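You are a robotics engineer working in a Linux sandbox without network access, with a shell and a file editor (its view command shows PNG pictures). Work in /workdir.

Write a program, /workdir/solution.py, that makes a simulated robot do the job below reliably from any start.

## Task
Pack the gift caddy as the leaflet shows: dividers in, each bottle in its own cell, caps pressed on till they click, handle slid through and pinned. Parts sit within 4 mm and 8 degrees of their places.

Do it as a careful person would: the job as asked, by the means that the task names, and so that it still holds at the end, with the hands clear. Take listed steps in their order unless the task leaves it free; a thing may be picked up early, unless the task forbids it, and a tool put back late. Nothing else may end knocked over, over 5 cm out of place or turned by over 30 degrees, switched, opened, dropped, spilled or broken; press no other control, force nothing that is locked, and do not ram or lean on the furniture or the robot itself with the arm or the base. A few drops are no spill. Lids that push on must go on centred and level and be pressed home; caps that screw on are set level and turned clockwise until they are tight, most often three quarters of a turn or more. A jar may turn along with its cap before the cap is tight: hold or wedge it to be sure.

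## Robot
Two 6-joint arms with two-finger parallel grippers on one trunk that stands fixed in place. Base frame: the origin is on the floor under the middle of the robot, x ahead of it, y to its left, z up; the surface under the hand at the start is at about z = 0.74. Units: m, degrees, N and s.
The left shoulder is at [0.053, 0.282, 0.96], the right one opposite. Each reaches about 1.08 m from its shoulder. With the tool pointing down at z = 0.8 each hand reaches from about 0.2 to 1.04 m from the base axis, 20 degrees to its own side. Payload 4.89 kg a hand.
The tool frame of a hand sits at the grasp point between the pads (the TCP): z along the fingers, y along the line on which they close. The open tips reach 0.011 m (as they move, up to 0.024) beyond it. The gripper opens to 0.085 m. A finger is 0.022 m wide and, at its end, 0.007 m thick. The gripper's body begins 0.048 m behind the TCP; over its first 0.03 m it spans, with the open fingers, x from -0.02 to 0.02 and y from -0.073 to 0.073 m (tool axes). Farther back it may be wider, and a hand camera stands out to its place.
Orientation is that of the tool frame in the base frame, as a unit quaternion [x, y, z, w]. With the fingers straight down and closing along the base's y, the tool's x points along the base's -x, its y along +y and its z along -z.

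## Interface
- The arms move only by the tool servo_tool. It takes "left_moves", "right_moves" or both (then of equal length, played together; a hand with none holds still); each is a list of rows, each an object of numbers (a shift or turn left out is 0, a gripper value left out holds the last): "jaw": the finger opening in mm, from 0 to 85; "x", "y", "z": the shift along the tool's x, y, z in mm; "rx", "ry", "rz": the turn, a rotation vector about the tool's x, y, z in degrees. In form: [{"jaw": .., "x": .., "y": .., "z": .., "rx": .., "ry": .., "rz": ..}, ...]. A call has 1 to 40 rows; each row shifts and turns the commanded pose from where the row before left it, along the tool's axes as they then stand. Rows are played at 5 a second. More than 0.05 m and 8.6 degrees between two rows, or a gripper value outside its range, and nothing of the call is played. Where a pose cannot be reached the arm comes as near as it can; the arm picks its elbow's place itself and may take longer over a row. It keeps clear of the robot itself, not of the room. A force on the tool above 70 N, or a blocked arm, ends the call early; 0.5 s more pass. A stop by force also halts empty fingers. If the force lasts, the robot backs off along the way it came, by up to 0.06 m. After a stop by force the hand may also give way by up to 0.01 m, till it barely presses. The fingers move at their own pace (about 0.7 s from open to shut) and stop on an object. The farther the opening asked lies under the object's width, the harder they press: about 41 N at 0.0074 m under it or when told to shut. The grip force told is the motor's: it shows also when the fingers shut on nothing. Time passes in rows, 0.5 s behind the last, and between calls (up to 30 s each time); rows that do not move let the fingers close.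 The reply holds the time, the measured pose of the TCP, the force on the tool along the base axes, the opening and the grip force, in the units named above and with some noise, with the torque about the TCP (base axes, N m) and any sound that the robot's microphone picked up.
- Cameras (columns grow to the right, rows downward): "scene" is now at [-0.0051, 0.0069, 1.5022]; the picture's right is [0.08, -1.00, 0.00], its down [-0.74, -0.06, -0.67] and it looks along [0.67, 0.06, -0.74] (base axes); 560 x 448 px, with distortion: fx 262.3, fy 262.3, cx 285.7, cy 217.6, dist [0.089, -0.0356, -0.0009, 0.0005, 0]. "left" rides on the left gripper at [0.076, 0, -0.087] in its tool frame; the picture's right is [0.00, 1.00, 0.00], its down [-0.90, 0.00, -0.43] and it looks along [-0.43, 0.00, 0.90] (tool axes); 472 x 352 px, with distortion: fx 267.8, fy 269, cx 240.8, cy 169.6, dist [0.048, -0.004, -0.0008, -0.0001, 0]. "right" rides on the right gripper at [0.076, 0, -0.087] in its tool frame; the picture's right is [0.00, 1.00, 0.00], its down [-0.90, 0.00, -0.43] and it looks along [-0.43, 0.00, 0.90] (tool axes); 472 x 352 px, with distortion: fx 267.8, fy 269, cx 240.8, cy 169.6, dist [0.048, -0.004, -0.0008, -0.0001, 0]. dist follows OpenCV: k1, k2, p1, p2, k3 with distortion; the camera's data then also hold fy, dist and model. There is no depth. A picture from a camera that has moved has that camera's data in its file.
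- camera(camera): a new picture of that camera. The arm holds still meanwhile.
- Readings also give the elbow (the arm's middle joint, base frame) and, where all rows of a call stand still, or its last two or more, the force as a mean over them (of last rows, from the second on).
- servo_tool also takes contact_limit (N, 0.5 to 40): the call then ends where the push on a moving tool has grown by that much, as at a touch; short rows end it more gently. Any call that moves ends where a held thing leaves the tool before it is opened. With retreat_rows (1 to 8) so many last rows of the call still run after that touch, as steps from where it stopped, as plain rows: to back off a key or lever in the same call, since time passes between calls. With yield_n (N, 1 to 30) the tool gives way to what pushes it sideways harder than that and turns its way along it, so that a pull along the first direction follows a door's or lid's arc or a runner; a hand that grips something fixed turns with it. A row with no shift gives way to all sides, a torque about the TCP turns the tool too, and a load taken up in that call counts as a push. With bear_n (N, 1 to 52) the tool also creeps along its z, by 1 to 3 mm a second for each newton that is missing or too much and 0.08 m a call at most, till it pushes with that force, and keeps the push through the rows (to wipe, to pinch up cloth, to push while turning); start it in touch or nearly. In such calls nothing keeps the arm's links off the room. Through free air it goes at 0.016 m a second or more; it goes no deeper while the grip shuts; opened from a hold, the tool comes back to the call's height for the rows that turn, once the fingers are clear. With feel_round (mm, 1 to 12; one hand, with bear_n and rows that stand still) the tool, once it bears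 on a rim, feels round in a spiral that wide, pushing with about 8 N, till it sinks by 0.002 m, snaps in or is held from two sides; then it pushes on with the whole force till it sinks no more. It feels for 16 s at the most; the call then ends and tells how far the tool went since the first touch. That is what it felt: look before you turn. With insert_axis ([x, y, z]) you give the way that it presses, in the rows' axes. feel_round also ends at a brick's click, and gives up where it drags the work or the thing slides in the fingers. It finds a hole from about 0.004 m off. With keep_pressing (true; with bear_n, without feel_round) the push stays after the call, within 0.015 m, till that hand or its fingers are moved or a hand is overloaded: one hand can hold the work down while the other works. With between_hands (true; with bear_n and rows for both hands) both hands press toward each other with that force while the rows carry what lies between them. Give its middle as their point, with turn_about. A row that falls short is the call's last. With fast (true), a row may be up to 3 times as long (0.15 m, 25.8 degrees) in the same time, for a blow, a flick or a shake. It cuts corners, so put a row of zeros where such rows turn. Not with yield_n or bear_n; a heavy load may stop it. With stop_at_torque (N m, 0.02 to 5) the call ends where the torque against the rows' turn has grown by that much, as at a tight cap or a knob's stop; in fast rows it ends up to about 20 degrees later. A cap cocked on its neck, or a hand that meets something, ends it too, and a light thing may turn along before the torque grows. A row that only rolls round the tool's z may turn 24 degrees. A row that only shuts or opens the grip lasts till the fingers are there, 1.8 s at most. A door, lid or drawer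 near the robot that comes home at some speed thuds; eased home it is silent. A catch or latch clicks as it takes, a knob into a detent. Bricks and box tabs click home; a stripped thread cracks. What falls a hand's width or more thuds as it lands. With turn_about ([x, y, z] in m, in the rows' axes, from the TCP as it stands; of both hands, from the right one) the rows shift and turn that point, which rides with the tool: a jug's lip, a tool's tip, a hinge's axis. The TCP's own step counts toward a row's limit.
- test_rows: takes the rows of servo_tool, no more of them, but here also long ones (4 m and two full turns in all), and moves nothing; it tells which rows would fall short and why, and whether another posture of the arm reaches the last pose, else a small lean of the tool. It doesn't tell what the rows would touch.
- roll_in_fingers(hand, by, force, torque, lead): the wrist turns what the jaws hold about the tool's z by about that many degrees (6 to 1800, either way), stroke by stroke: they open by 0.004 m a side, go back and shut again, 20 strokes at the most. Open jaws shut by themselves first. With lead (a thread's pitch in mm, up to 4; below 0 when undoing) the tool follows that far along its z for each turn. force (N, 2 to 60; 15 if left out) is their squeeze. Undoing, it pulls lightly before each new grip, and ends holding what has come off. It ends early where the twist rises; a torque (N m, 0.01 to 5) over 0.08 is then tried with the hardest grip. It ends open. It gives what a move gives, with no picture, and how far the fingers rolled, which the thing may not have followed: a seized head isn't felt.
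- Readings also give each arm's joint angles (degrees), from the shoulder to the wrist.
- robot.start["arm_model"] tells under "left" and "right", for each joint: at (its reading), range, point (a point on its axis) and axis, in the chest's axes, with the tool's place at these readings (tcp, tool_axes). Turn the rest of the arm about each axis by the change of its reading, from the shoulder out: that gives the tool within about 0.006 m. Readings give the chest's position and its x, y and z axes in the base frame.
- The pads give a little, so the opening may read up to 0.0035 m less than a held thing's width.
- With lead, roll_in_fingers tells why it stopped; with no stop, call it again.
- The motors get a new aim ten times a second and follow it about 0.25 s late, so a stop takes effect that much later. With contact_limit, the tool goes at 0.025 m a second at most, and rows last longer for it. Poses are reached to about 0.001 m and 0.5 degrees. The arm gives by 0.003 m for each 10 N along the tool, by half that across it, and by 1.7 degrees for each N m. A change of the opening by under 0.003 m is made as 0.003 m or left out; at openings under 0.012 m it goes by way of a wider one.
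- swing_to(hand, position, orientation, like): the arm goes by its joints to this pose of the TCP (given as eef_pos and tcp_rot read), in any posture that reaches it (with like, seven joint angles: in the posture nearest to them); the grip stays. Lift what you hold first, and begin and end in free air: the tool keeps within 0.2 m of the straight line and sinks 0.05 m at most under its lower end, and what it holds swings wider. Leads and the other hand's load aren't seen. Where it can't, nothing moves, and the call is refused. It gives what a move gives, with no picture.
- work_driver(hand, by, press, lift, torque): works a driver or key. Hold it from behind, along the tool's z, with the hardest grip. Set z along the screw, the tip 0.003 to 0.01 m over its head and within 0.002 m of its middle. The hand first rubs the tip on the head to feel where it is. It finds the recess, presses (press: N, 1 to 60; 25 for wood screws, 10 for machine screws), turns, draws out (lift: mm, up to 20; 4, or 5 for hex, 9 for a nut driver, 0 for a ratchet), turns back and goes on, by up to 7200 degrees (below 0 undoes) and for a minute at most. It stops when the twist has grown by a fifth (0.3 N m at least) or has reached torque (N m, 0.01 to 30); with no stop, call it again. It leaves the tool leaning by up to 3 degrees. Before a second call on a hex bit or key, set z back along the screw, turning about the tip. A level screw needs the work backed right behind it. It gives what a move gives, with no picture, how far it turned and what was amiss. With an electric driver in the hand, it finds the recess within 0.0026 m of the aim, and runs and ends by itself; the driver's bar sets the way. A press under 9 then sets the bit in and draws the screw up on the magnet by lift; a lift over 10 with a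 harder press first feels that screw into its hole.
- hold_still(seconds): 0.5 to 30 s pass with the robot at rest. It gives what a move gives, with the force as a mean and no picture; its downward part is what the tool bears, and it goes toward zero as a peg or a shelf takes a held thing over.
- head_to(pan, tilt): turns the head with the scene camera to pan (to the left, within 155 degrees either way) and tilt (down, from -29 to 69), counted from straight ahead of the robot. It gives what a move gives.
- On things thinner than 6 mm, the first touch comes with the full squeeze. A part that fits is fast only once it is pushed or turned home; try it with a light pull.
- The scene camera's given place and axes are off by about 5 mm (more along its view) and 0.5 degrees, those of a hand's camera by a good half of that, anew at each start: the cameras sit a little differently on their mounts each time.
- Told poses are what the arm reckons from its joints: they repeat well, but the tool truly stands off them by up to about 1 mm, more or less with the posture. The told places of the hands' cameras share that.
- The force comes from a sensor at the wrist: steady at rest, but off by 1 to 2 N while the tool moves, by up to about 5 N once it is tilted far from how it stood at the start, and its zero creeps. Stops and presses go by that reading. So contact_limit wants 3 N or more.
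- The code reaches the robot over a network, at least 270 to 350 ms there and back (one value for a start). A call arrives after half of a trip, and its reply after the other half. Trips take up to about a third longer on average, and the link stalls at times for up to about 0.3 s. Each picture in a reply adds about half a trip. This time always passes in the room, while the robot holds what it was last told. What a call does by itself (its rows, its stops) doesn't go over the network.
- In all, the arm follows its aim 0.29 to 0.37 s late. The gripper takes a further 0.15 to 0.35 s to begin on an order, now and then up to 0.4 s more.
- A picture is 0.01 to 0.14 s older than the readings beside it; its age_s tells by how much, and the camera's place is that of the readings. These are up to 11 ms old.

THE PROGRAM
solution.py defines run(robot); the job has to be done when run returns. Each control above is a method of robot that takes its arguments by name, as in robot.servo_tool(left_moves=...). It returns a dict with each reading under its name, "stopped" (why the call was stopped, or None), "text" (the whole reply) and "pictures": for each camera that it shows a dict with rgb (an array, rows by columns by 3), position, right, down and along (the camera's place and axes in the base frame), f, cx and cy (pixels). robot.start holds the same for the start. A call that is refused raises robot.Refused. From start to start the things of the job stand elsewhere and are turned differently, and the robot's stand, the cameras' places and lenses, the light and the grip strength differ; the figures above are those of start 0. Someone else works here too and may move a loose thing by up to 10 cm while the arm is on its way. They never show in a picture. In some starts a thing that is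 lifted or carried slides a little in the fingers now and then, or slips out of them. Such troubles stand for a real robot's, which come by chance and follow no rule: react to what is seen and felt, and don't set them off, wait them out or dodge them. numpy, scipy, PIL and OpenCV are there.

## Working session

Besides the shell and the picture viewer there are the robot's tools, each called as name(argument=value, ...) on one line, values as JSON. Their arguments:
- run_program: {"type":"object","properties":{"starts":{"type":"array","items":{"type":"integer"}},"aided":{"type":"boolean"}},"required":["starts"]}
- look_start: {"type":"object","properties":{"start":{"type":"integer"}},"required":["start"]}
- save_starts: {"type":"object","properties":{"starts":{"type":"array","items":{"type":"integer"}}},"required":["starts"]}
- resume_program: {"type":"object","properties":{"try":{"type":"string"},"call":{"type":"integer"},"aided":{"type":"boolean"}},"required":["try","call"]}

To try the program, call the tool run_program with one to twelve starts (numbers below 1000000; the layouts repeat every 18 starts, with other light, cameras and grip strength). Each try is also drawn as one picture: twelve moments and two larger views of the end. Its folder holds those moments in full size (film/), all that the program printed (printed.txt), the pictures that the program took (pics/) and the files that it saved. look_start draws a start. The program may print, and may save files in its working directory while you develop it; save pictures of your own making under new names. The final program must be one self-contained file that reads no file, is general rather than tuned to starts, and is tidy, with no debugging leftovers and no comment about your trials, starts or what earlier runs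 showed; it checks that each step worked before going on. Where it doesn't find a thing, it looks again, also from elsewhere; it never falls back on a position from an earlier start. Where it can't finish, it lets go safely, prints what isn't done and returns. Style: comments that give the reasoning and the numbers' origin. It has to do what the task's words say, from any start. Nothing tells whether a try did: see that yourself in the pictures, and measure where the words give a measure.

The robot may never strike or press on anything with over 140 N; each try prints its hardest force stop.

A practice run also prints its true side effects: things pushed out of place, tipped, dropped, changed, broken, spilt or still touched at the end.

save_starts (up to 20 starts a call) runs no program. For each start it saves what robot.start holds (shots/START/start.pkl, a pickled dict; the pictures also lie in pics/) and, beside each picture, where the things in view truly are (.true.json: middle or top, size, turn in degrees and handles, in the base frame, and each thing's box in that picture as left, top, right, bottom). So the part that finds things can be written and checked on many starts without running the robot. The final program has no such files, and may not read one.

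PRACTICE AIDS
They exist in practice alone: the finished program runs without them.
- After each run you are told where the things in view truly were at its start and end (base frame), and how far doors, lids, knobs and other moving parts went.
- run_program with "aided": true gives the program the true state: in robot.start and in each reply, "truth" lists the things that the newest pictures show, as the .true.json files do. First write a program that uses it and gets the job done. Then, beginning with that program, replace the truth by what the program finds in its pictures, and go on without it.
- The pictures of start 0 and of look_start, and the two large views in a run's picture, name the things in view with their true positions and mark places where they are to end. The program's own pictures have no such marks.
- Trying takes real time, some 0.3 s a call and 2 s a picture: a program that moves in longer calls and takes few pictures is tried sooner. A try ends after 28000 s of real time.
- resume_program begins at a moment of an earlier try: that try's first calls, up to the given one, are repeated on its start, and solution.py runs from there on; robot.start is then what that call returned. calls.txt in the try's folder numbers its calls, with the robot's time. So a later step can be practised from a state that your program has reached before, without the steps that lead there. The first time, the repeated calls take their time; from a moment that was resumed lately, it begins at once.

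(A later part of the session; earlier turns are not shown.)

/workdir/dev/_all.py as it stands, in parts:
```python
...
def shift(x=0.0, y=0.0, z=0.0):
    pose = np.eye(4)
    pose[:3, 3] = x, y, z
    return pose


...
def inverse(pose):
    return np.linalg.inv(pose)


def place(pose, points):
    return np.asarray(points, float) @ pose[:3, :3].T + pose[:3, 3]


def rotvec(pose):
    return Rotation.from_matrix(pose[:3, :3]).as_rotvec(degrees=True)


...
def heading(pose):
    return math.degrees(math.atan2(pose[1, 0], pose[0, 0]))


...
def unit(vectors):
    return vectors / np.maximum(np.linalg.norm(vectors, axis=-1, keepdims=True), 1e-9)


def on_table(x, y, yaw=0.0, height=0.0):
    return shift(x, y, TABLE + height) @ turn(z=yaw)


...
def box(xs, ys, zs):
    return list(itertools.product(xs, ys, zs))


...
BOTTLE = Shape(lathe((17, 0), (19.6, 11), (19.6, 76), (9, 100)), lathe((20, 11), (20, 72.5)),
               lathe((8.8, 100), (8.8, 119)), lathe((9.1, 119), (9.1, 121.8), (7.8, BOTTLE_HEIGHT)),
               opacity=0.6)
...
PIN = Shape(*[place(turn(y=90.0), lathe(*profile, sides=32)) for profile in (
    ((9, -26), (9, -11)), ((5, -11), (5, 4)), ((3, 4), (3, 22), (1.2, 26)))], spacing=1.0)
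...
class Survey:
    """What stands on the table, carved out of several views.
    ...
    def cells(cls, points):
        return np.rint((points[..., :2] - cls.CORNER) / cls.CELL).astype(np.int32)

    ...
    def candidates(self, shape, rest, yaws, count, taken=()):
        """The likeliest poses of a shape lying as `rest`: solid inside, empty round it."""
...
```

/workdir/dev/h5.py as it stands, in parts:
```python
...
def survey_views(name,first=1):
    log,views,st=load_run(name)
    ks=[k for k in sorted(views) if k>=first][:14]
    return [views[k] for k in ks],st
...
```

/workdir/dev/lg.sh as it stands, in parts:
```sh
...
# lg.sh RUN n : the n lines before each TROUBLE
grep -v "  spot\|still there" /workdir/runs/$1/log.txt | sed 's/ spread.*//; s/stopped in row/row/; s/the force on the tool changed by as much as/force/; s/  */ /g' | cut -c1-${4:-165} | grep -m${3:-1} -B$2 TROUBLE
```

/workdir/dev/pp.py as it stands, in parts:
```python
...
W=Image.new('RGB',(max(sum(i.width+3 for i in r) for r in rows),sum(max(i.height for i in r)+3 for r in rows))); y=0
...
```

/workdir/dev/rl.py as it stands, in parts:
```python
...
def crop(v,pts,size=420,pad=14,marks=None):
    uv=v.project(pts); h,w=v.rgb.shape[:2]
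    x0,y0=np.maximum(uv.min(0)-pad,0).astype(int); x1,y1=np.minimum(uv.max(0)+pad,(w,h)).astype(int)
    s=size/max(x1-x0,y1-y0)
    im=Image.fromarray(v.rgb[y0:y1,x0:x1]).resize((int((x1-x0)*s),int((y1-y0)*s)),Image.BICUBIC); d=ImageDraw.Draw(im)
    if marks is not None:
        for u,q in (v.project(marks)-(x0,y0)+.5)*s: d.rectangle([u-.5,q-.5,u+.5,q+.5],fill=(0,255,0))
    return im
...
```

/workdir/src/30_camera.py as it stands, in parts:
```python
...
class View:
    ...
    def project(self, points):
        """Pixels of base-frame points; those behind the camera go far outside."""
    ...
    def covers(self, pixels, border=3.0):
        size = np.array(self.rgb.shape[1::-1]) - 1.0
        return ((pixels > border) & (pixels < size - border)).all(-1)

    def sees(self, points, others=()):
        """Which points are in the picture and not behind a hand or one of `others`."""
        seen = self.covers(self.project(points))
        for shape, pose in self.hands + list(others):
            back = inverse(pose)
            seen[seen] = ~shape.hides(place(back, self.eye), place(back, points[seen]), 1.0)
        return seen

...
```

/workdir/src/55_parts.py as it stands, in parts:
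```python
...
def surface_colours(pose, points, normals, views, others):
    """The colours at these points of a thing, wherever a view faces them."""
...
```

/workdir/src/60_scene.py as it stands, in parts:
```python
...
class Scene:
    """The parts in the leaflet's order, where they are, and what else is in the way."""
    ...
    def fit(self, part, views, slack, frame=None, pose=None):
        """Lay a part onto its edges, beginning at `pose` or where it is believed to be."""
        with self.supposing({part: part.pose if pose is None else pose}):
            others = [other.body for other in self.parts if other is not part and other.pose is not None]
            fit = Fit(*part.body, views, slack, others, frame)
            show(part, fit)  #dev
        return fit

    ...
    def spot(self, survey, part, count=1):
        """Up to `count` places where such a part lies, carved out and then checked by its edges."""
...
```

```bash
cd /workdir && for d in runs/01[1-5]_start*; do grep -H -B4 "TROUBLE.*slipped" $d/log.txt 2>/dev/null| grep -v "  fit\|spot" | sed 's/runs.//; s/.log.txt//; s/  */ /g' | cut -c1-170; done | head -70
```

```text
011_start3-[36 80s] travel right [ 716.4 -115.4 927.9] room 40 h 140 False
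011_start3-[41 92s] grasp [ 0.3 0.2 -0.5 -0.2 0. 0.3] w 17.7 [ 0.2 -0.4 0.9]
011_start3-[42 94s] stop right stopped in row 3 (right hand): the held thing left the tool; the commanded [ 0. -0.5 0.1]
011_start3:[42 94s] TROUBLE the red bottle slipped out of the fingers
--
011_start3-[126 281s] grasp [ 0.1 0.5 -0.3 -0.1 0.3 0.1] w 4.1 [-1.3 2.3 1. ]
011_start3-[127 282s] stop left stopped in row 3 (left hand): the held thing left the tool; the commanded p [-0.9 2.9 1.2]
011_start3:[127 282s] TROUBLE the short divider slipped out of the fingers
011_start4-[27 64s] grasp [ 0.1 -0.3 -0.2 0.1 -0.1 0.1] w 3.9 [ 0.1 1. -0.2]
011_start4-[28 65s] travel left [679.3 107.8 983.8] room 18 h 190 False
011_start4-[29 69s] stop left stopped in row 15 (left hand): the held thing left the tool; the commanded [ 0.1 1.5 -1. ]
011_start4:[29 69s] TROUBLE the long divider slipped out of the fingers
012_start4-[129 239s] travel right [ 694.7 -105.7 925.9] room 38 h 140 False
012_start4-[134 248s] grasp [-0.3 -0.3 -0.7 -0.3 0.3 0.1] w 17.7 [-0.2 0.8 -0.4]
012_start4-[135 250s] stop right stopped in row 3 (right hand): the held thing left the tool; the commanded [-0.2 0.5 -0.6]
012_start4:[135 250s] TROUBLE 7 the green bottle slipped out of the fingers [ 694.4 -105.2 891. ]
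--
012_start4-[249 440s] travel right [ 622.9 -191.7 925.9] room 38 h 140 False
012_start4-[254 448s] grasp [ 0.3 -0.2 -0.2 0.1 0.1 -0. ] w 17.7 [-0.8 0.5 -0.6]
012_start4-[255 450s] stop right stopped in row 3 (right hand): the held thing left the tool; the commanded [-0.3 -0.1 -1.2]
012_start4:[255 450s] TROUBLE 15 the purple bottle slipped out of the fingers [ 623.2 -191.8 891.6]
014_start20-[328 788s] grasp [ 0.4 -0.3 -0.5 0.1 -0. 0. ] w 9.9 [-1.3 -0.7 0.7]
014_start20-[329 791s] travel left [546.5 100.6 931.6] room 36 h 185 False [0. 0.]
014_start20-[330 792s] stop left stopped in row 4 (left hand): the held thing left the tool; the commanded p [-1.4 -0.4 0.1]
014_start20:[330 792s] TROUBLE the caddy slipped out of the fingers
014_start23-[101 246s] grasp [ 0.6 -0.6 0.1 0.1 0. -0.1] w 17.9 [0.4 0.5 1. ]
014_start23-[102 248s] travel right [ 611.5 180. 1055.4] room 18 h 185 False [0. 0.]
014_start23-[103 250s] stop right stopped in row 4 (right hand): the held thing left the tool; the commanded [0.3 0.8 0.3]
014_start23:[103 250s] TROUBLE the blue bottle slipped out of the fingers
015_start18-[96 251s] travel right [ 627.7 -236.8 927.9] room 40 h 185 False [0. 0.]
015_start18-[101 263s] grasp [ 0.1 -0.2 -0.5 -0.1 0.3 0.2] w 17.5 [1.1 0. 0.5]
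015_start18-[102 265s] stop right stopped in row 6 (right hand): the held thing left the tool; the commanded [ 1. -0.6 -0.4]
015_start18:[102 265s] TROUBLE the blue bottle slipped out of the fingers
015_start25-[385 923s] grasp [ 0.1 0. -0.1 0.1 -0. -0.2] w 18.0 [ 0.3 -1.5 1.9]
015_start25-[386 926s] travel left [839.9 483.5 790. ] room 40 h 0 True [0. 0.]
015_start25-[387 929s] stop left stopped in row 11 (left hand): the held thing left the tool; the commanded [ 0.6 -0.7 1.2]
015_start25:[387 929s] TROUBLE the pin slipped out of the fingers
015_start28-[175 439s] grasp [-0.5 -0.2 -0.7 -0.1 0. -0.3] w 17.9 [-0.5 0.2 0.3]
015_start28-[176 442s] travel right [ 679.7 60. 1055.1] room 17 h 185 False [0. 0.]
015_start28-[177 443s] stop right stopped in row 4 (right hand): the held thing left the tool; the commanded [-0.4 0.8 -0.7]
015_start28:[177 443s] TROUBLE the red bottle slipped out of the fingers
015_start30-[330 812s] grasp [ 0.3 -0.4 0.1 0.1 0. -0.1] w 32.0 [-0.8 -0.3 1.6]
015_start30-[331 815s] travel left [746.1 411.2 944.8] room 17 h 230 True [0. 0.]
015_start30-[332 817s] stop left stopped in row 5 (left hand): the held thing left the tool; the commanded p [-1. -0.9 0.9]
015_start30:[332 817s] TROUBLE the handle slipped out of the fingers
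015_start33-[130 314s] grasp [-0.1 0.3 -0.1 -0. 0.3 -0.3] w 17.5 [0.1 0.4 0.2]
015_start33-[131 317s] travel left [ 665.8 89.1 1055.5] room 39 h 185 False [0. 0.]
015_start33-[132 317s] stop left stopped in row 1 (left hand): the held thing left the tool; the commanded p [-0.2 0.5 -0.1]
015_start33:[132 317s] TROUBLE the green bottle slipped out of the fingers
```

```bash
cd /workdir && grep -A12 "short divider slipped" runs/011_start3/log.txt | cut -c1-140 | head -8; ls runs/011_start3/film runs/011_start4/film | head -40; tail -3 runs/011_start3/log.txt | cut -c1-200;  tail -3 runs/011_start4/log.txt | cut -c1-200; python3 dev/pp.py 011_start3 3 128 129 130 && cp pics/a.png pics/b.png && python3 dev/pp.py 011_start4 3 30 31 32 && python3 -c "
from PIL import Image
a,b=Image.open('/workdir/pics/b.png'),Image.open('/workdir/pics/a.png'); W=Image.new('RGB',(max(a.width,b.width),a.height+b.height)); W.paste(a,(0,0)); W.paste(b,(0,a.height)); W.save('/workdir/pics/a.png')"
```

```text
[127 282s] TROUBLE the short divider slipped out of the fingers
[130 282s]   travel left [ 450.  490. 1080.] room 40 h 140 False
[153 315s]   still there caddy 0.93
[153 315s]   still there rack 0.89
[153 315s]   still there blue bottle 0.79
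[153 315s]   still there green bottle 0.88
[153 315s]   still there white bottle 0.78
[153 315s]   still there purple bottle 0.84
runs/011_start3/film:
00_0s.png
01_17s.png
02_72s.png
03_92s.png
04_109s.png
05_149s.png
06_190s.png
07_231s.png
08_274s.png
09_322s.png
10_379s.png
11_423s.png

runs/011_start4/film:
00_0s.png
01_11s.png
02_57s.png
03_69s.png
04_76s.png
05_96s.png
06_108s.png
07_128s.png
08_141s.png
09_162s.png
10_185s.png
11_202s.png
    raise Failed("gave up")
<run_path>.Failed: gave up

    raise Failed("gave up")
<run_path>.Failed: gave up
```

View /workdir/pics/a.png

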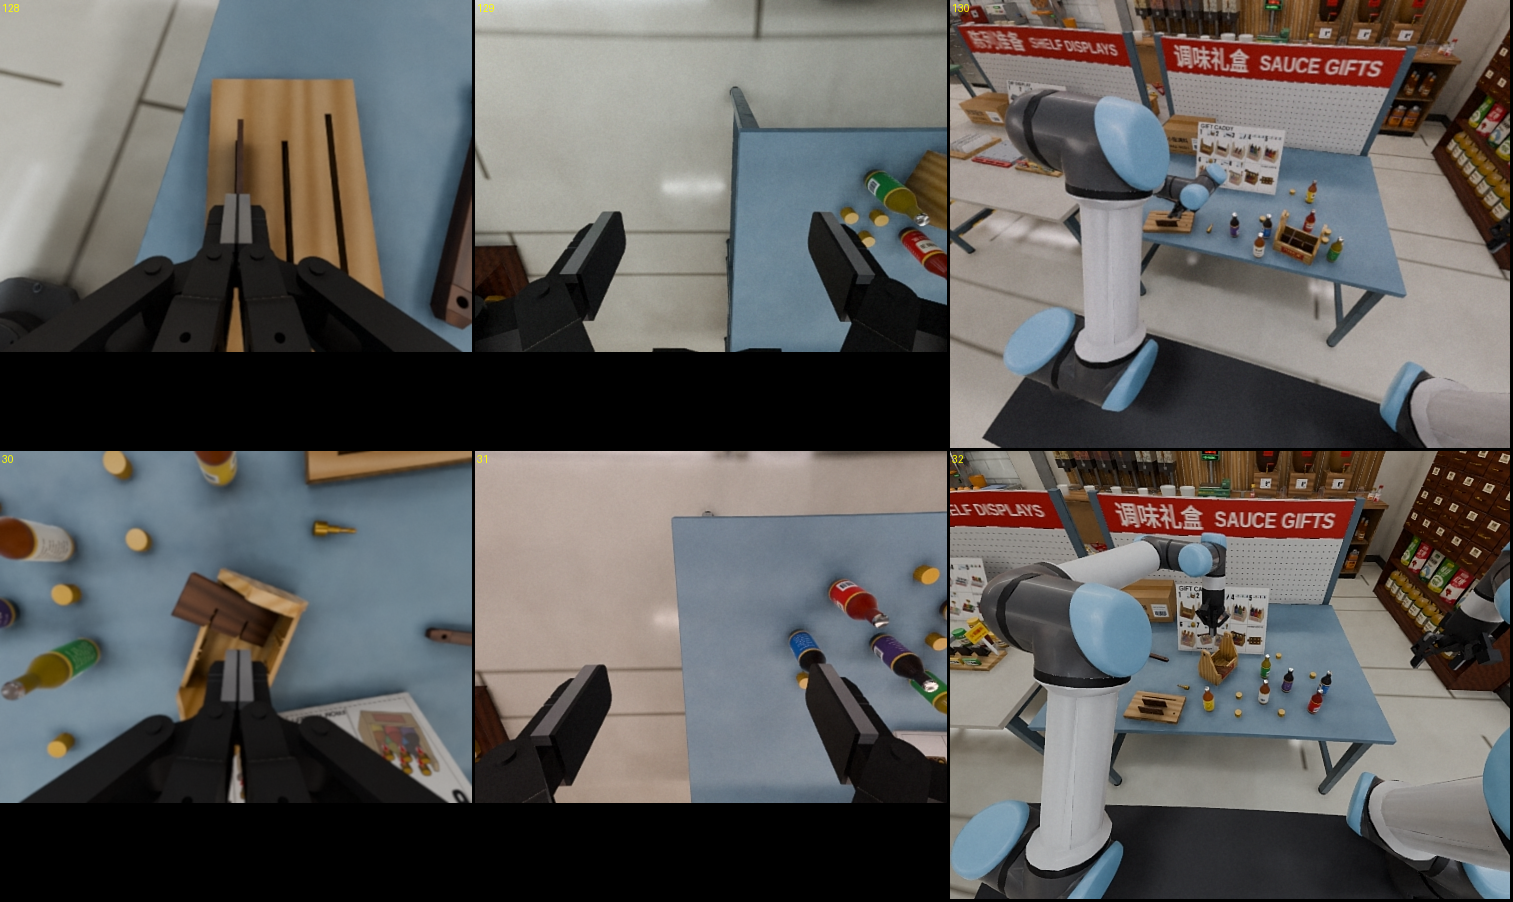

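```bash
cd /workdir && grep -n "spot pin\|survey: missing\|plan pin\|TROUBLE\|relocate\|=== step 1[78]" runs/015_start35/log.txt | cut -c1-130 | head -50; echo; grep -n "spot.*bottle\|survey: missing\|TROUBLE" runs/015_start41/log.txt | cut -c1-130 | head -60; grep -h "fit[0-9]* \(long\|short\) divider" runs/01[45]*/log.txt | awk '$1=="[23" || $1=="[46"' | sed 's/.*divider //; s/\/.*//' | sort -n | uniq -c | tr '\n' ' '
```

```text
88:[22 26s]   spot pin 0.79 0.2 90 [882.1  72.8]
91:[22 26s]   spot pin 0.78 0.13 77 [590.8 -16.6]
94:[22 26s]   spot pin 0.77 0.29 173 [804.2 260.8]
97:[22 26s]   spot pin 0.76 0.05 29 [ 616.8 -240.8]
98:[22 26s] survey: missing ['pin']
116:[44 83s]   spot pin 0.8 0.22 117 [592.  -16.7]
119:[44 83s]   spot pin 0.79 0.17 95 [881.7  72.2]
122:[44 83s]   spot pin 0.78 0.17 91 [ 624.3 -254.9]
125:[44 83s]   spot pin 0.78 0.07 41 [797.8 259.8]
126:[44 83s] survey: missing ['pin']
144:[66 125s]   spot pin 0.8 0.22 117 [592.  -16.7]
147:[66 125s]   spot pin 0.79 0.16 90 [881.7  72.2]
150:[66 125s]   spot pin 0.79 0.34 198 [ 627.  -251.1]
153:[66 125s]   spot pin 0.78 0.35 192 [804.4 259.6]
154:[66 125s] survey: missing ['pin']
156:[66 125s] relocate caddy [580. 180.] -90 left
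533:[371 876s] === step 17
540:[371 876s] relocate handle [880. 285.] -135 left
578:[404 950s] === step 18
579:[404 950s] TROUBLE the pin is not to be seen
588:[431 988s]   spot pin 0.73 0.75 625 [565.5 443.3]
591:[431 988s]   spot pin 0.61 0.42 280 [568.2 466.2]
594:[431 988s]   spot pin 0.58 0.24 135 [624.9 105.6]
597:[431 988s]   spot pin 0.58 0.29 265 [1030.1   48.5]
598:[431 988s] survey: missing []
599:[431 988s] plan pin 2.0 None
600:[431 988s] plan pin 2.0 None
601:[431 988s] TROUBLE no hand can take the pin where it is
607:[456 1024s] survey: missing []
608:[456 1024s] plan pin 2.0 None
609:[456 1024s] plan pin 2.0 None
610:[456 1024s] TROUBLE no hand can take the pin where it is
616:[481 1057s] survey: missing []
617:[481 1057s] plan pin 2.0 None
618:[481 1057s] plan pin 2.0 None
619:[481 1057s] TROUBLE no hand can take the pin where it is
625:[506 1090s] survey: missing []
626:[506 1090s] plan pin 2.0 None
627:[506 1090s] plan pin 2.0 None
628:[506 1090s] TROUBLE no hand can take the pin where it is
634:[531 1123s] survey: missing []
635:[531 1123s] plan pin 2.0 None
636:[531 1123s] plan pin 2.0 None
637:[531 1123s] TROUBLE no hand can take the pin where it is

33:[22 27s]   spot blue bottle 0.9 0.83 1324 [734.5 206.4]
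35:[22 27s]   spot blue bottle 0.89 0.85 1377 [816.1 195.2]
37:[22 27s]   spot blue bottle 0.87 0.79 1239 [751.2  28. ]
39:[22 27s]   spot blue bottle 0.8 0.8 1251 [507.6 -97.2]
41:[22 27s]   spot blue bottle 0.43 0.79 1107 [ 563.1 -288.1]
43:[22 27s]   spot blue bottle 0.41 0.18 265 [682.1 490. ]
45:[22 27s]   spot blue bottle 0.4 0.12 190 [ 535.5 -217.8]
47:[22 27s]   spot blue bottle 0.4 0.13 203 [ 530.8 -201.2]
49:[22 27s]   spot blue bottle 0.4 0.14 230 [476.8 310. ]
97:[22 27s] survey: missing ['purple bottle']
114:[44 85s]   spot purple bottle 0.39 0.23 317 [956.9   8.2]
116:[44 85s]   spot purple bottle 0.35 0.34 317 [951.5  78.1]
118:[44 85s]   spot purple bottle 0.35 0.18 295 [ 395.  -103.6]
120:[44 85s]   spot purple bottle 0.33 0.13 218 [ 394.8 -241.2]
122:[44 85s] survey: missing ['purple bottle']
139:[66 125s]   spot purple bottle 0.4 0.24 320 [956.8   8.2]
141:[66 125s]   spot purple bottle 0.37 0.22 339 [395.9 -93.3]
143:[66 125s]   spot purple bottle 0.36 0.39 657 [987.5 334.2]
145:[66 125s]   spot purple bottle 0.32 0.13 172 [392.7 127.2]
147:[66 125s] survey: missing ['purple bottle']
298:[174 404s] TROUBLE the purple bottle is not to be seen
315:[200 438s]   spot purple bottle 0.3 0.2 277 [395.8 -97. ]
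317:[200 438s]   spot purple bottle 0.29 0.24 396 [957.6   8.2]
319:[200 438s]   spot purple bottle 0.29 0.43 646 [957.9 381. ]
321:[200 438s]   spot purple bottle 0.28 0.41 629 [1000.   397.9]
323:[200 438s] survey: missing ['purple bottle']
337:[222 474s]   spot purple bottle 0.41 0.23 359 [957.6   8. ]
339:[222 474s]   spot purple bottle 0.37 0.39 364 [955.9  91.7]
341:[222 474s]   spot purple bottle 0.36 0.24 322 [394.6 -93. ]
343:[222 474s]   spot purple bottle 0.34 0.37 599 [987.2 334.1]
345:[222 474s] survey: missing ['purple bottle']
359:[244 511s]   spot purple bottle 0.42 0.23 314 [957.7   8. ]
361:[244 511s]   spot purple bottle 0.4 0.19 249 [395.9 -96.9]
363:[244 511s]   spot purple bottle 0.39 0.39 650 [987.5 334. ]
365:[244 511s]   spot purple bottle 0.32 0.41 681 [960.  373.8]
367:[244 511s] survey: missing ['purple bottle']
368:[244 511s] TROUBLE the purple bottle is not to be seen
384:[269 552s]   spot purple bottle 0.3 0.26 426 [959.9   7. ]
386:[269 552s]   spot purple bottle 0.29 0.45 675 [952.6 379.5]
388:[269 552s]   spot purple bottle 0.29 0.19 268 [395.9 -97.5]
390:[269 552s]   spot purple bottle 0.27 0.34 514 [996.1 400.3]
392:[269 552s] survey: missing ['purple bottle']
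406:[291 589s]   spot purple bottle 0.4 0.24 326 [960.1   7.2]
408:[291 589s]   spot purple bottle 0.39 0.22 296 [395.1 -93.1]
410:[291 589s]   spot purple bottle 0.35 0.42 701 [976.8 345.3]
412:[291 589s]   spot purple bottle 0.34 0.32 290 [959.4  78. ]
414:[291 589s] survey: missing ['purple bottle']
428:[313 628s]   spot purple bottle 0.42 0.23 307 [960.2   7.2]
430:[313 628s]   spot purple bottle 0.4 0.19 249 [395.7 -93.1]
432:[313 628s]   spot purple bottle 0.39 0.39 653 [987.6 334. ]
434:[313 628s]   spot purple bottle 0.33 0.36 593 [979.7 277.8]
436:[313 628s] survey: missing ['purple bottle']
437:[313 628s] TROUBLE the purple bottle is not to be seen
453:[338 669s]   spot purple bottle 0.3 0.84 1298 [ 741.4 -128.2]
455:[338 669s]   spot purple bottle 0.3 0.84 1294 [ 741.4 -128.2]
457:[338 669s]   spot purple bottle 0.3 0.45 679 [952.9 379.9]
459:[338 669s]   spot purple bottle 0.29 0.25 400 [957.4   7.7]
461:[338 669s] survey: missing []
709:[548 1196s] TROUBLE the handle is stuck
718:[575 1233s] survey: missing []
```

```bash
cd /workdir && cat dev/rl.py dev/h5.py dev/idt.py | head -90
```

```text
"""load a run: views with calibrated mounts"""
import sys,glob,pickle,os
sys.path.insert(0,'/workdir/dev')
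from lib import *
import _all
_all.note=lambda *a:None
_all.show=lambda *a:None
def load_run(name):
    d=f'/workdir/runs/{name}'
    log=pickle.load(open(d+'/log.pkl','rb'))
    states=sorted(glob.glob(d+'/state*.pkl'))
    st=[s for s in (pickle.load(open(f,'rb')) for f in states) if s['arms'][0].get('mount') is not None][0]
    views={}; last=log[0][2]
    for i,(n,kw,r) in enumerate(log):
        if n=='camera':
            h=kw['camera']
            if h=='scene': continue
            a=st['arms'][h=='right']; p=r['pictures'][h]
            tool=told_pose(p)@inverse(a['told_mount'])
            v=View(p,tool@a['mount'],a['gains'],[(finger_shape(min(max(round(last[h+'_grip_width']*1000),0),85)),tool)]); v.tool=tool; v.hand=h
            views[i]=v
        elif 'left_eef_pos' in r: last=r
    return log,views,st
def crop(v,pts,size=420,pad=14,marks=None):
    uv=v.project(pts); h,w=v.rgb.shape[:2]
    x0,y0=np.maximum(uv.min(0)-pad,0).astype(int); x1,y1=np.minimum(uv.max(0)+pad,(w,h)).astype(int)
    s=size/max(x1-x0,y1-y0)
    im=Image.fromarray(v.rgb[y0:y1,x0:x1]).resize((int((x1-x0)*s),int((y1-y0)*s)),Image.BICUBIC); d=ImageDraw.Draw(im)
    if marks is not None:
        for u,q in (v.project(marks)-(x0,y0)+.5)*s: d.rectangle([u-.5,q-.5,u+.5,q+.5],fill=(0,255,0))
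    return im
def overlay(v,shape,pose,size=420,pad=14):
    o=Outline(shape,pose,v,[],5.0,[np.eye(4)])
    return crop(v,place(pose,shape.corners),size,pad,place(pose,o.points))
from rl import *
def survey_views(name,first=1):
    log,views,st=load_run(name)
    ks=[k for k in sorted(views) if k>=first][:14]
    return [views[k] for k in ks],st
if __name__=='__main__':
  for n in (1,2,3,4,5,6,8,9,10,12,13,14):
    V,st=survey_views(f'011_start{n}'); S=Scene()
    for p,v in zip(S.parts,st['parts']): p.local=v['local']; p.holder=None if v['holder'] is None else S.parts[v['holder']]
    out=[]
    for p in (S.dividers[0],S.caps[0],S.caps[3],S.pin,S.handle):
        O=[q.body for q in S.parts if q is not p]; c=p.kind.shape.corners; pts=place(p.pose,(c+c.mean(0))/2)
        col=np.concatenate([sample(v.colour,v.project(pts[v.sees(pts,O)])) for v in V if v.sees(pts,O).any()])
        out.append(str(np.median(col,0).astype(int)))
    rack=S.rack.pose; vs=sorted(V,key=lambda v:np.linalg.norm(v.eye-rack[:3,3]))[:6]; sh=[]
    for shape in (LONG_DIVIDER,SHORT_DIVIDER):
        sh.append([round(float(Fit(shape,rack@shift(0,y,6),vs,(1,1.5,0,0,0,1),[(RACK,rack)]).share),2) for y in (35,0,-35)])
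    print(n,*out,sh,flush=True)
from h5 import *
import json,_all
L=[]; _all.note=lambda *a:L.append(' '.join(map(str,a)))
for n in sys.argv[1:]:
    V,st=survey_views(n); S=Scene(); t=time.time(); L.clear(); sv=Survey(V); S.identify(sv)
    old=Scene()
    for p,v in zip(old.parts,st['parts']): p.local=v['local']; p.holder=None if v['holder'] is None else old.parts[v['holder']]
    d=[max([min([np.linalg.norm((p.pose-q.pose)[:3,3]) for q in old.parts if q.kind is p.kind and q.pose is not None and (p.kind is not BOTTLE_KIND or q.name==p.name)] or [999]) for p in S.parts if p.pose is not None])]
    print(n,'missing',[p.name for p in S.missing()],'maxdiff',np.round(d,1),f'{time.time()-t:.0f}s',flush=True)
    open(f'/tmp/idt_{n}.txt','w').write('\n'.join(L))
```

```bash
cd /workdir && cat > dev/k1.py <<'E'
from h5 import *
V,st=survey_views('015_start41'); P=on_table(741.4,-128.2)
ims=[];tb=[]
for v in V:
    pts=place(P,BOTTLE.corners)
    if not v.covers(v.project(pts)).any(): continue
    uv=v.project(pts); h,w=v.rgb.shape[:2]
    x0,y0=np.maximum(uv.min(0)-6,0).astype(int); x1,y1=np.minimum(uv.max(0)+6,(w,h)).astype(int)
    bare=cv2.erode(cv2.morphologyEx(v.table*v.clear,cv2.MORPH_OPEN,np.ones((5,5))),np.ones((2,2)))
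    s=140/max(x1-x0,y1-y0); sz=(int((x1-x0)*s),int((y1-y0)*s))
    ims.append(Image.fromarray(np.clip(v.colour[y0:y1,x0:x1],0,255).astype(np.uint8)).resize(sz)); tb.append(Image.fromarray((bare[y0:y1,x0:x1]*255).astype(np.uint8)).resize(sz))
sv=Survey(V); c=Survey.cells(P[:3,3])
W=Image.new('RGB',(142*max(len(ims),5),430),(60,0,0))
for i,(a,b) in enumerate(zip(ims,tb)): W.paste(a,(142*i,0)); W.paste(b,(142*i,142))
for i,l in enumerate(sv.LEVELS): W.paste(Image.fromarray((sv.solid[l][c[0]-17:c[0]+18,c[1]-17:c[1]+18]*255).astype(np.uint8)).resize((140,140),0),(142*i,286))
W.save('/workdir/pics/a.png')
E
cd dev && python3 k1.py
```

```text
(no output)
```

View /workdir/pics/a.png

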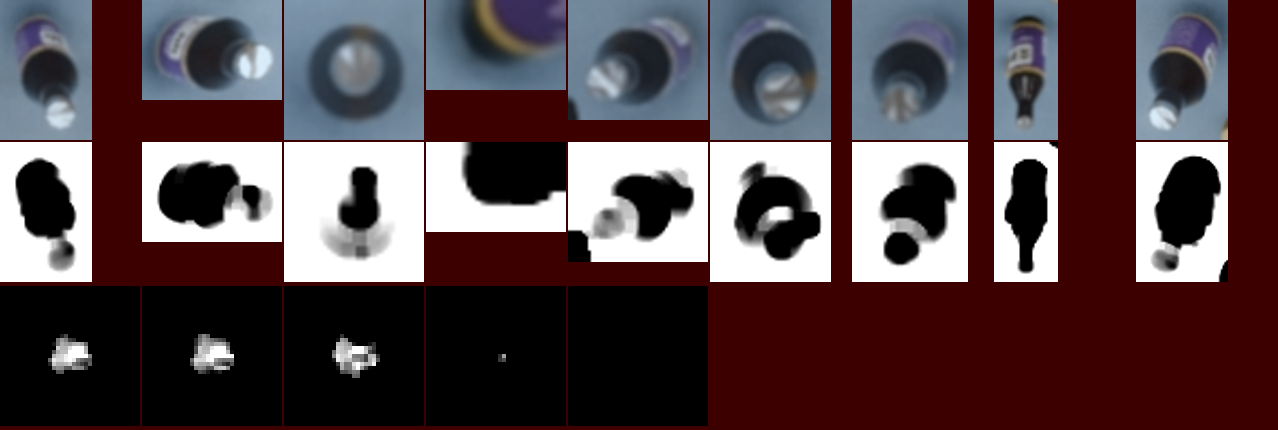

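```bash
cd /workdir && cat > dev/k2.py <<'E'
import glob,re,collections,numpy as np
R=collections.defaultdict(list)
for d in sorted(glob.glob('/workdir/runs/01[45]*')):
    for l in open(d+'/log.txt'):
        m=re.search(r'spot (.*?) (\d\.\d+) (\d\.\d+) (\d+) \[(.*)\]',l)
        if m: R[m[1].split()[-1]].append((float(m[2]),float(m[3]),d[-2:],m[5]))
for k,v in R.items():
    a=np.array([x[:2] for x in v]); ok=(a[:,1]>.62)&(a[:,0]+2*a[:,1]>1.9)
    print(k,'ok',ok.sum(),'score',np.percentile(a[ok,0],[0,5,50]).round(2) if ok.any() else '','share',np.percentile(a[ok,1],[0,5,50]).round(2) if ok.any() else '','| rejected score max',a[~ok,0].max(),'top shares',[(x[0],x[1],x[2]) for x in sorted((x for x,o in zip(v,ok) if not o),key=lambda x:-x[1])[:5]])
E
python3 dev/k2.py; cat > dev/k3.py <<'E'
from h5 import *
import glob
for d in sorted(glob.glob('/workdir/runs/01[45]*')):
    n=d.split('/')[-1]
    V,st=survey_views(n); S=Scene()
    for p,v in zip(S.parts,st['parts']): p.local=v['local']; p.holder=None if v['holder'] is None else S.parts[v['holder']]
    rack=S.rack.pose; vs=sorted(V,key=lambda v:np.linalg.norm(v.eye-rack[:3,3]))[:6]
    print(n[-2:],[round(float(S.fit(p,vs,(1,1.5,0,0,0,1)).share),2) for p in S.dividers],end=' ',flush=True)
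E
cd dev; python3 k3.py; grep -h "divider" ../runs/015_start21/log.txt | grep "fit" | sed 's/ spread.*//' | cut -c1-90 | tail -12
```

```text
caddy ok 25 score [0.36 0.36 0.57] share [0.83 0.84 0.9 ] | rejected score max 0.38 top shares [(0.33, 0.56, '20'), (0.31, 0.55, '20'), (0.32, 0.55, '20'), (0.33, 0.55, '20'), (0.31, 0.54, '20')]
rack ok 17 score [0.64 0.78 0.89] share [0.66 0.8  0.92] | rejected score max 0.66 top shares [(0.47, 0.64, '32'), (0.48, 0.64, '31'), (0.5, 0.64, '33'), (0.61, 0.63, '20'), (0.6, 0.6, '28')]
bottle ok 101 score [0.3  0.51 0.85] share [0.72 0.77 0.84] | rejected score max 0.46 top shares [(0.31, 0.52, '33'), (0.4, 0.51, '25'), (0.32, 0.51, '28'), (0.3, 0.48, '18'), (0.26, 0.48, '18')]
handle ok 18 score [0.6  0.65 0.94] share [0.72 0.8  0.93] | rejected score max 0.56 top shares [(0.45, 0.66, '32'), (0.45, 0.63, '29'), (0.47, 0.63, '31'), (0.49, 0.61, '20'), (0.48, 0.61, '18')]
cap ok 100 score [0.83 0.9  0.97] share [0.8  0.84 0.91] | rejected score max 0.76 top shares [(0.57, 0.62, '25'), (0.46, 0.6, '18'), (0.5, 0.56, '29'), (0.48, 0.53, '18'), (0.45, 0.51, '19')]
pin ok 18 score [0.73 0.87 0.94] share [0.7  0.73 0.81] | rejected score max 0.8 top shares [(0.64, 0.55, '25'), (0.63, 0.49, '25'), (0.76, 0.47, '41'), (0.79, 0.44, '25'), (0.77, 0.44, '34')]
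20 [0.67, 0.84, 0.76] 22 [0.81, 0.93, 0.9] 23 [0.75, 0.75, 0.73] 32 [0.73, 0.92, 0.85] 18 [0.79, 0.92, 0.84] 19 [0.7, 0.78, 0.75] 21 [0.57, 0.71, 0.71] 25 [0.74, 0.85, 0.87] 28 [0.88, 0.96, 0.9] 29 [0.85, 0.91, 0.88] 30 [0.8, 0.82, 0.84] 31 [0.69, 0.87, 0.83] 33 [0.86, 0.91, 0.89] 34 [0.67, 0.78, 0.68] 35 [0.75, 0.85, 0.81] 41 [0.74, 0.75, 0.74] [22 25s]     fit21 short divider 0.71/426 moved [ 0.2 -0.1  0.   0.   0.  -0. ]
[22 25s]     fit22 short divider 0.71/601 moved [-0.2 -0.2  0.   0.   0.  -0.2]
[61 138s]     fit70 long divider 0.89/176 moved [ 0.2 -0.4  0.   0.   0.   0.3]
[74 166s]     fit72 long divider 0.81/70 moved [ 0. -0.  0. -0.  0.  0.]
[74 166s]     fit73 long divider 0.85/70 moved [-0.4  0.   7.1 -0.1  0.9 -0. ]
[100 203s]     fit76 long divider 0.49/1020 moved [3.7 3.9 0.  0.  0.  0. ]
[100 203s]     fit99 long divider 0.50/632 moved [-2.5  1.9  0.   0.   0.  -1.3]
[102 231s]     fit101 long divider 0.85/226 moved [-0.2  1.8  0.   0.   0.   1.4]
[134 285s]     fit119 long divider 0.80/158 moved [ 0.1  0.7  0.   0.   0.  -0. ]
[166 336s]     fit137 long divider 0.79/155 moved [ 0.1  0.1  0.   0.   0.  -0. ]
[198 389s]     fit155 long divider 0.77/153 moved [-0.   0.   0.   0.   0.  -0.1]
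[230 440s]     fit173 long divider 0.78/153 moved [ 0.1  0.1  0.   0.   0.  -0. ]
```

```bash
cd /workdir/dev && cat > k4.py <<'E'
from h5 import *
V,st=survey_views('011_start3',131); S=Scene()
sv=Survey(V); rack=S.spot(sv,S.rack)[0]; S.rack.pose=rack
vs=sorted(V,key=lambda v:np.linalg.norm(v.eye-rack[:3,3]))[:6]; p=S.dividers[1]; ims=[]
for y in (35,0,-35):
  for sl in ((1,1.5,0,0,0,1),(8,1.5,6,0,10,1)):
    f=S.fit(p,vs,sl,pose=rack@shift(0,y,6)); print(y,sl,round(f.share,2),np.round(np.r_[(inverse(rack)@f.pose)[:3,3],rotvec(inverse(rack)@f.pose)],1))
for v in vs[:4]: ims.append(crop(v,place(rack,np.array(box((-100,100),(-58,58),(0,60)))),300))
W=Image.new('RGB',(1210,300))
for i,a in enumerate(ims): W.paste(a,(302*i,0))
W.save('/workdir/pics/a.png')
E
python3 k4.py
```

```text
35 (1, 1.5, 0, 0, 0, 1) 0.57 [ 0.6 37.3  6.   0.   0.  -0.5]
35 (8, 1.5, 6, 0, 10, 1) 0.52 [-6.5 36.6  7.   0.  -2.5 -1.7]
0 (1, 1.5, 0, 0, 0, 1) 0.45 [0.6 1.6 6.  0.  0.  0.2]
0 (8, 1.5, 6, 0, 10, 1) 0.49 [-9.5  0.2 -1.9  0.  -0.4 -0.1]
-35 (1, 1.5, 0, 0, 0, 1) 0.7 [  0.6 -35.1   6.    0.    0.    0.2]
-35 (8, 1.5, 6, 0, 10, 1) 0.72 [  0.4 -35.2   5.1  -0.    0.4   0.1]Traceback (most recent call last):
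  File "/workdir/dev/k4.py", line 8, in <module>
    for v in vs[:4]: ims.append(crop(v,place(rack,np.array(box((-100,100),(-58,58),(0,60)))),300))
                                ~~~~^^^^^^^^^^^^^^^^^^^^^^^^^^^^^^^^^^^^^^^^^^^^^^^^^^^^^^^^^^^^^
  File "/workdir/dev/rl.py", line 28, in crop
    im=Image.fromarray(v.rgb[y0:y1,x0:x1]).resize((int((x1-x0)*s),int((y1-y0)*s)),Image.BICUBIC); d=ImageDraw.Draw(im)
    im = self.im.resize(size, resample, box)
ValueError: height and width must be > 0
```

```bash
cd /workdir/dev && cat > k5.py <<'E'
from h5 import *
import glob
def dark(pose,views,others):
    points=np.array(box(range(-40,41,4),(-2,2),range(34,48,3)),float)
    c=surface_colours(pose,points,unit(points*(0,1,0)),views,others)
    return f'{np.mean(c[:,1]<90):.2f}/{np.median(c[:,1]):.0f}'
jobs=[(d.split('/')[-1],1) for d in sorted(glob.glob('/workdir/runs/01[45]*'))]+[('011_start3',131),('011_start4',33),('015_start21',78),('015_start19',397),('015_start41',552),('015_start18',106)]
for n,k in jobs:
    V,st=survey_views(n,k); rack=st['parts'][1]['local']
    print(n[-2:],k,*[dark(rack@shift(0,y,6),V,[]) for y in (35,0,-35)],end=' | ',flush=True)
E
python3 k5.py
```

```text
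20 1 1.00/19 1.00/19 1.00/40 | 22 1 1.00/45 1.00/23 1.00/22 | 23 1 1.00/25 1.00/25 0.99/44 | 32 1 1.00/21 1.00/19 1.00/38 | 18 1 1.00/18 1.00/15 1.00/32 | 19 1 1.00/24 1.00/21 1.00/17 | 21 1 1.00/30 1.00/14 1.00/16 | 25 1 1.00/38 1.00/19 1.00/21 | 28 1 0.97/34 1.00/17 1.00/15 | 29 1 1.00/21 1.00/19 0.99/30 | 30 1 1.00/17 1.00/21 1.00/41 | 31 1 1.00/27 1.00/13 1.00/22 | 33 1 1.00/18 1.00/19 1.00/34 | 34 1 1.00/19 1.00/21 0.99/17 | 35 1 1.00/47 1.00/21 1.00/19 | 41 1 1.00/28 1.00/31 1.00/52 | t3 131 0.00/178 0.00/142 1.00/32 | t4 33 0.00/131 1.00/28 1.00/16 | 21 78 0.00/151 1.00/32 1.00/18 | 19 397 0.00/133 0.00/145 0.00/158 | 41 552 0.00/145 0.00/139 0.00/140 | 18 106 0.00/158 0.00/150 0.00/152 | 
```

```bash
cd /workdir/dev && cat > k6.py <<'E'
from h5 import *
V,st=survey_views('015_start35'); rack=st['parts'][1]['local']; print(rack[:2,3],heading(rack))
P=np.array([[565.5,443.3,749.]]); vs=sorted([v for v in V if v.sees(P)[0]],key=lambda v:np.linalg.norm(v.eye-P[0]))
sv=Survey(V); c=Survey.cells(P[0])
W=Image.new('RGB',(1330,220))
for i,v in enumerate(vs[:4]): W.paste(crop(v,P+np.array(box((-60,60),(-60,60),(0,))),220),(222*i,0))
for i,l in enumerate(sv.LEVELS[:2]): W.paste(Image.fromarray((sv.solid[l][c[0]-20:c[0]+20,c[1]-20:c[1]+20]*255).astype(np.uint8)).resize((220,220),0),(222*(i+4),0))
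W.save('/workdir/pics/a.png')
print([(round(float(s),2),p[:2,3].round().tolist()) for s,p in sv.candidates(PIN,shift(z=9),range(0,360,6),14,[ (k.kind.shape,v['local']) for k,v in zip(Scene().parts,st['parts']) if v['local'] is not None and v['holder'] is None])])
E
python3 k6.py
```

```text
[650.63 460.64] -89.97714032887956
[(0.78, [885.0, 78.0]), (0.77, [594.0, -9.0]), (0.77, [807.0, 261.0]), (0.75, [792.0, 243.0]), (0.75, [624.0, -255.0]), (0.74, [606.0, -237.0]), (0.73, [846.0, 78.0]), (0.73, [885.0, 42.0]), (0.73, [651.0, 87.0]), (0.73, [900.0, 54.0]), (0.72, [642.0, -237.0]), (0.72, [597.0, -45.0]), (0.71, [792.0, 279.0]), (0.71, [771.0, 261.0])]
```

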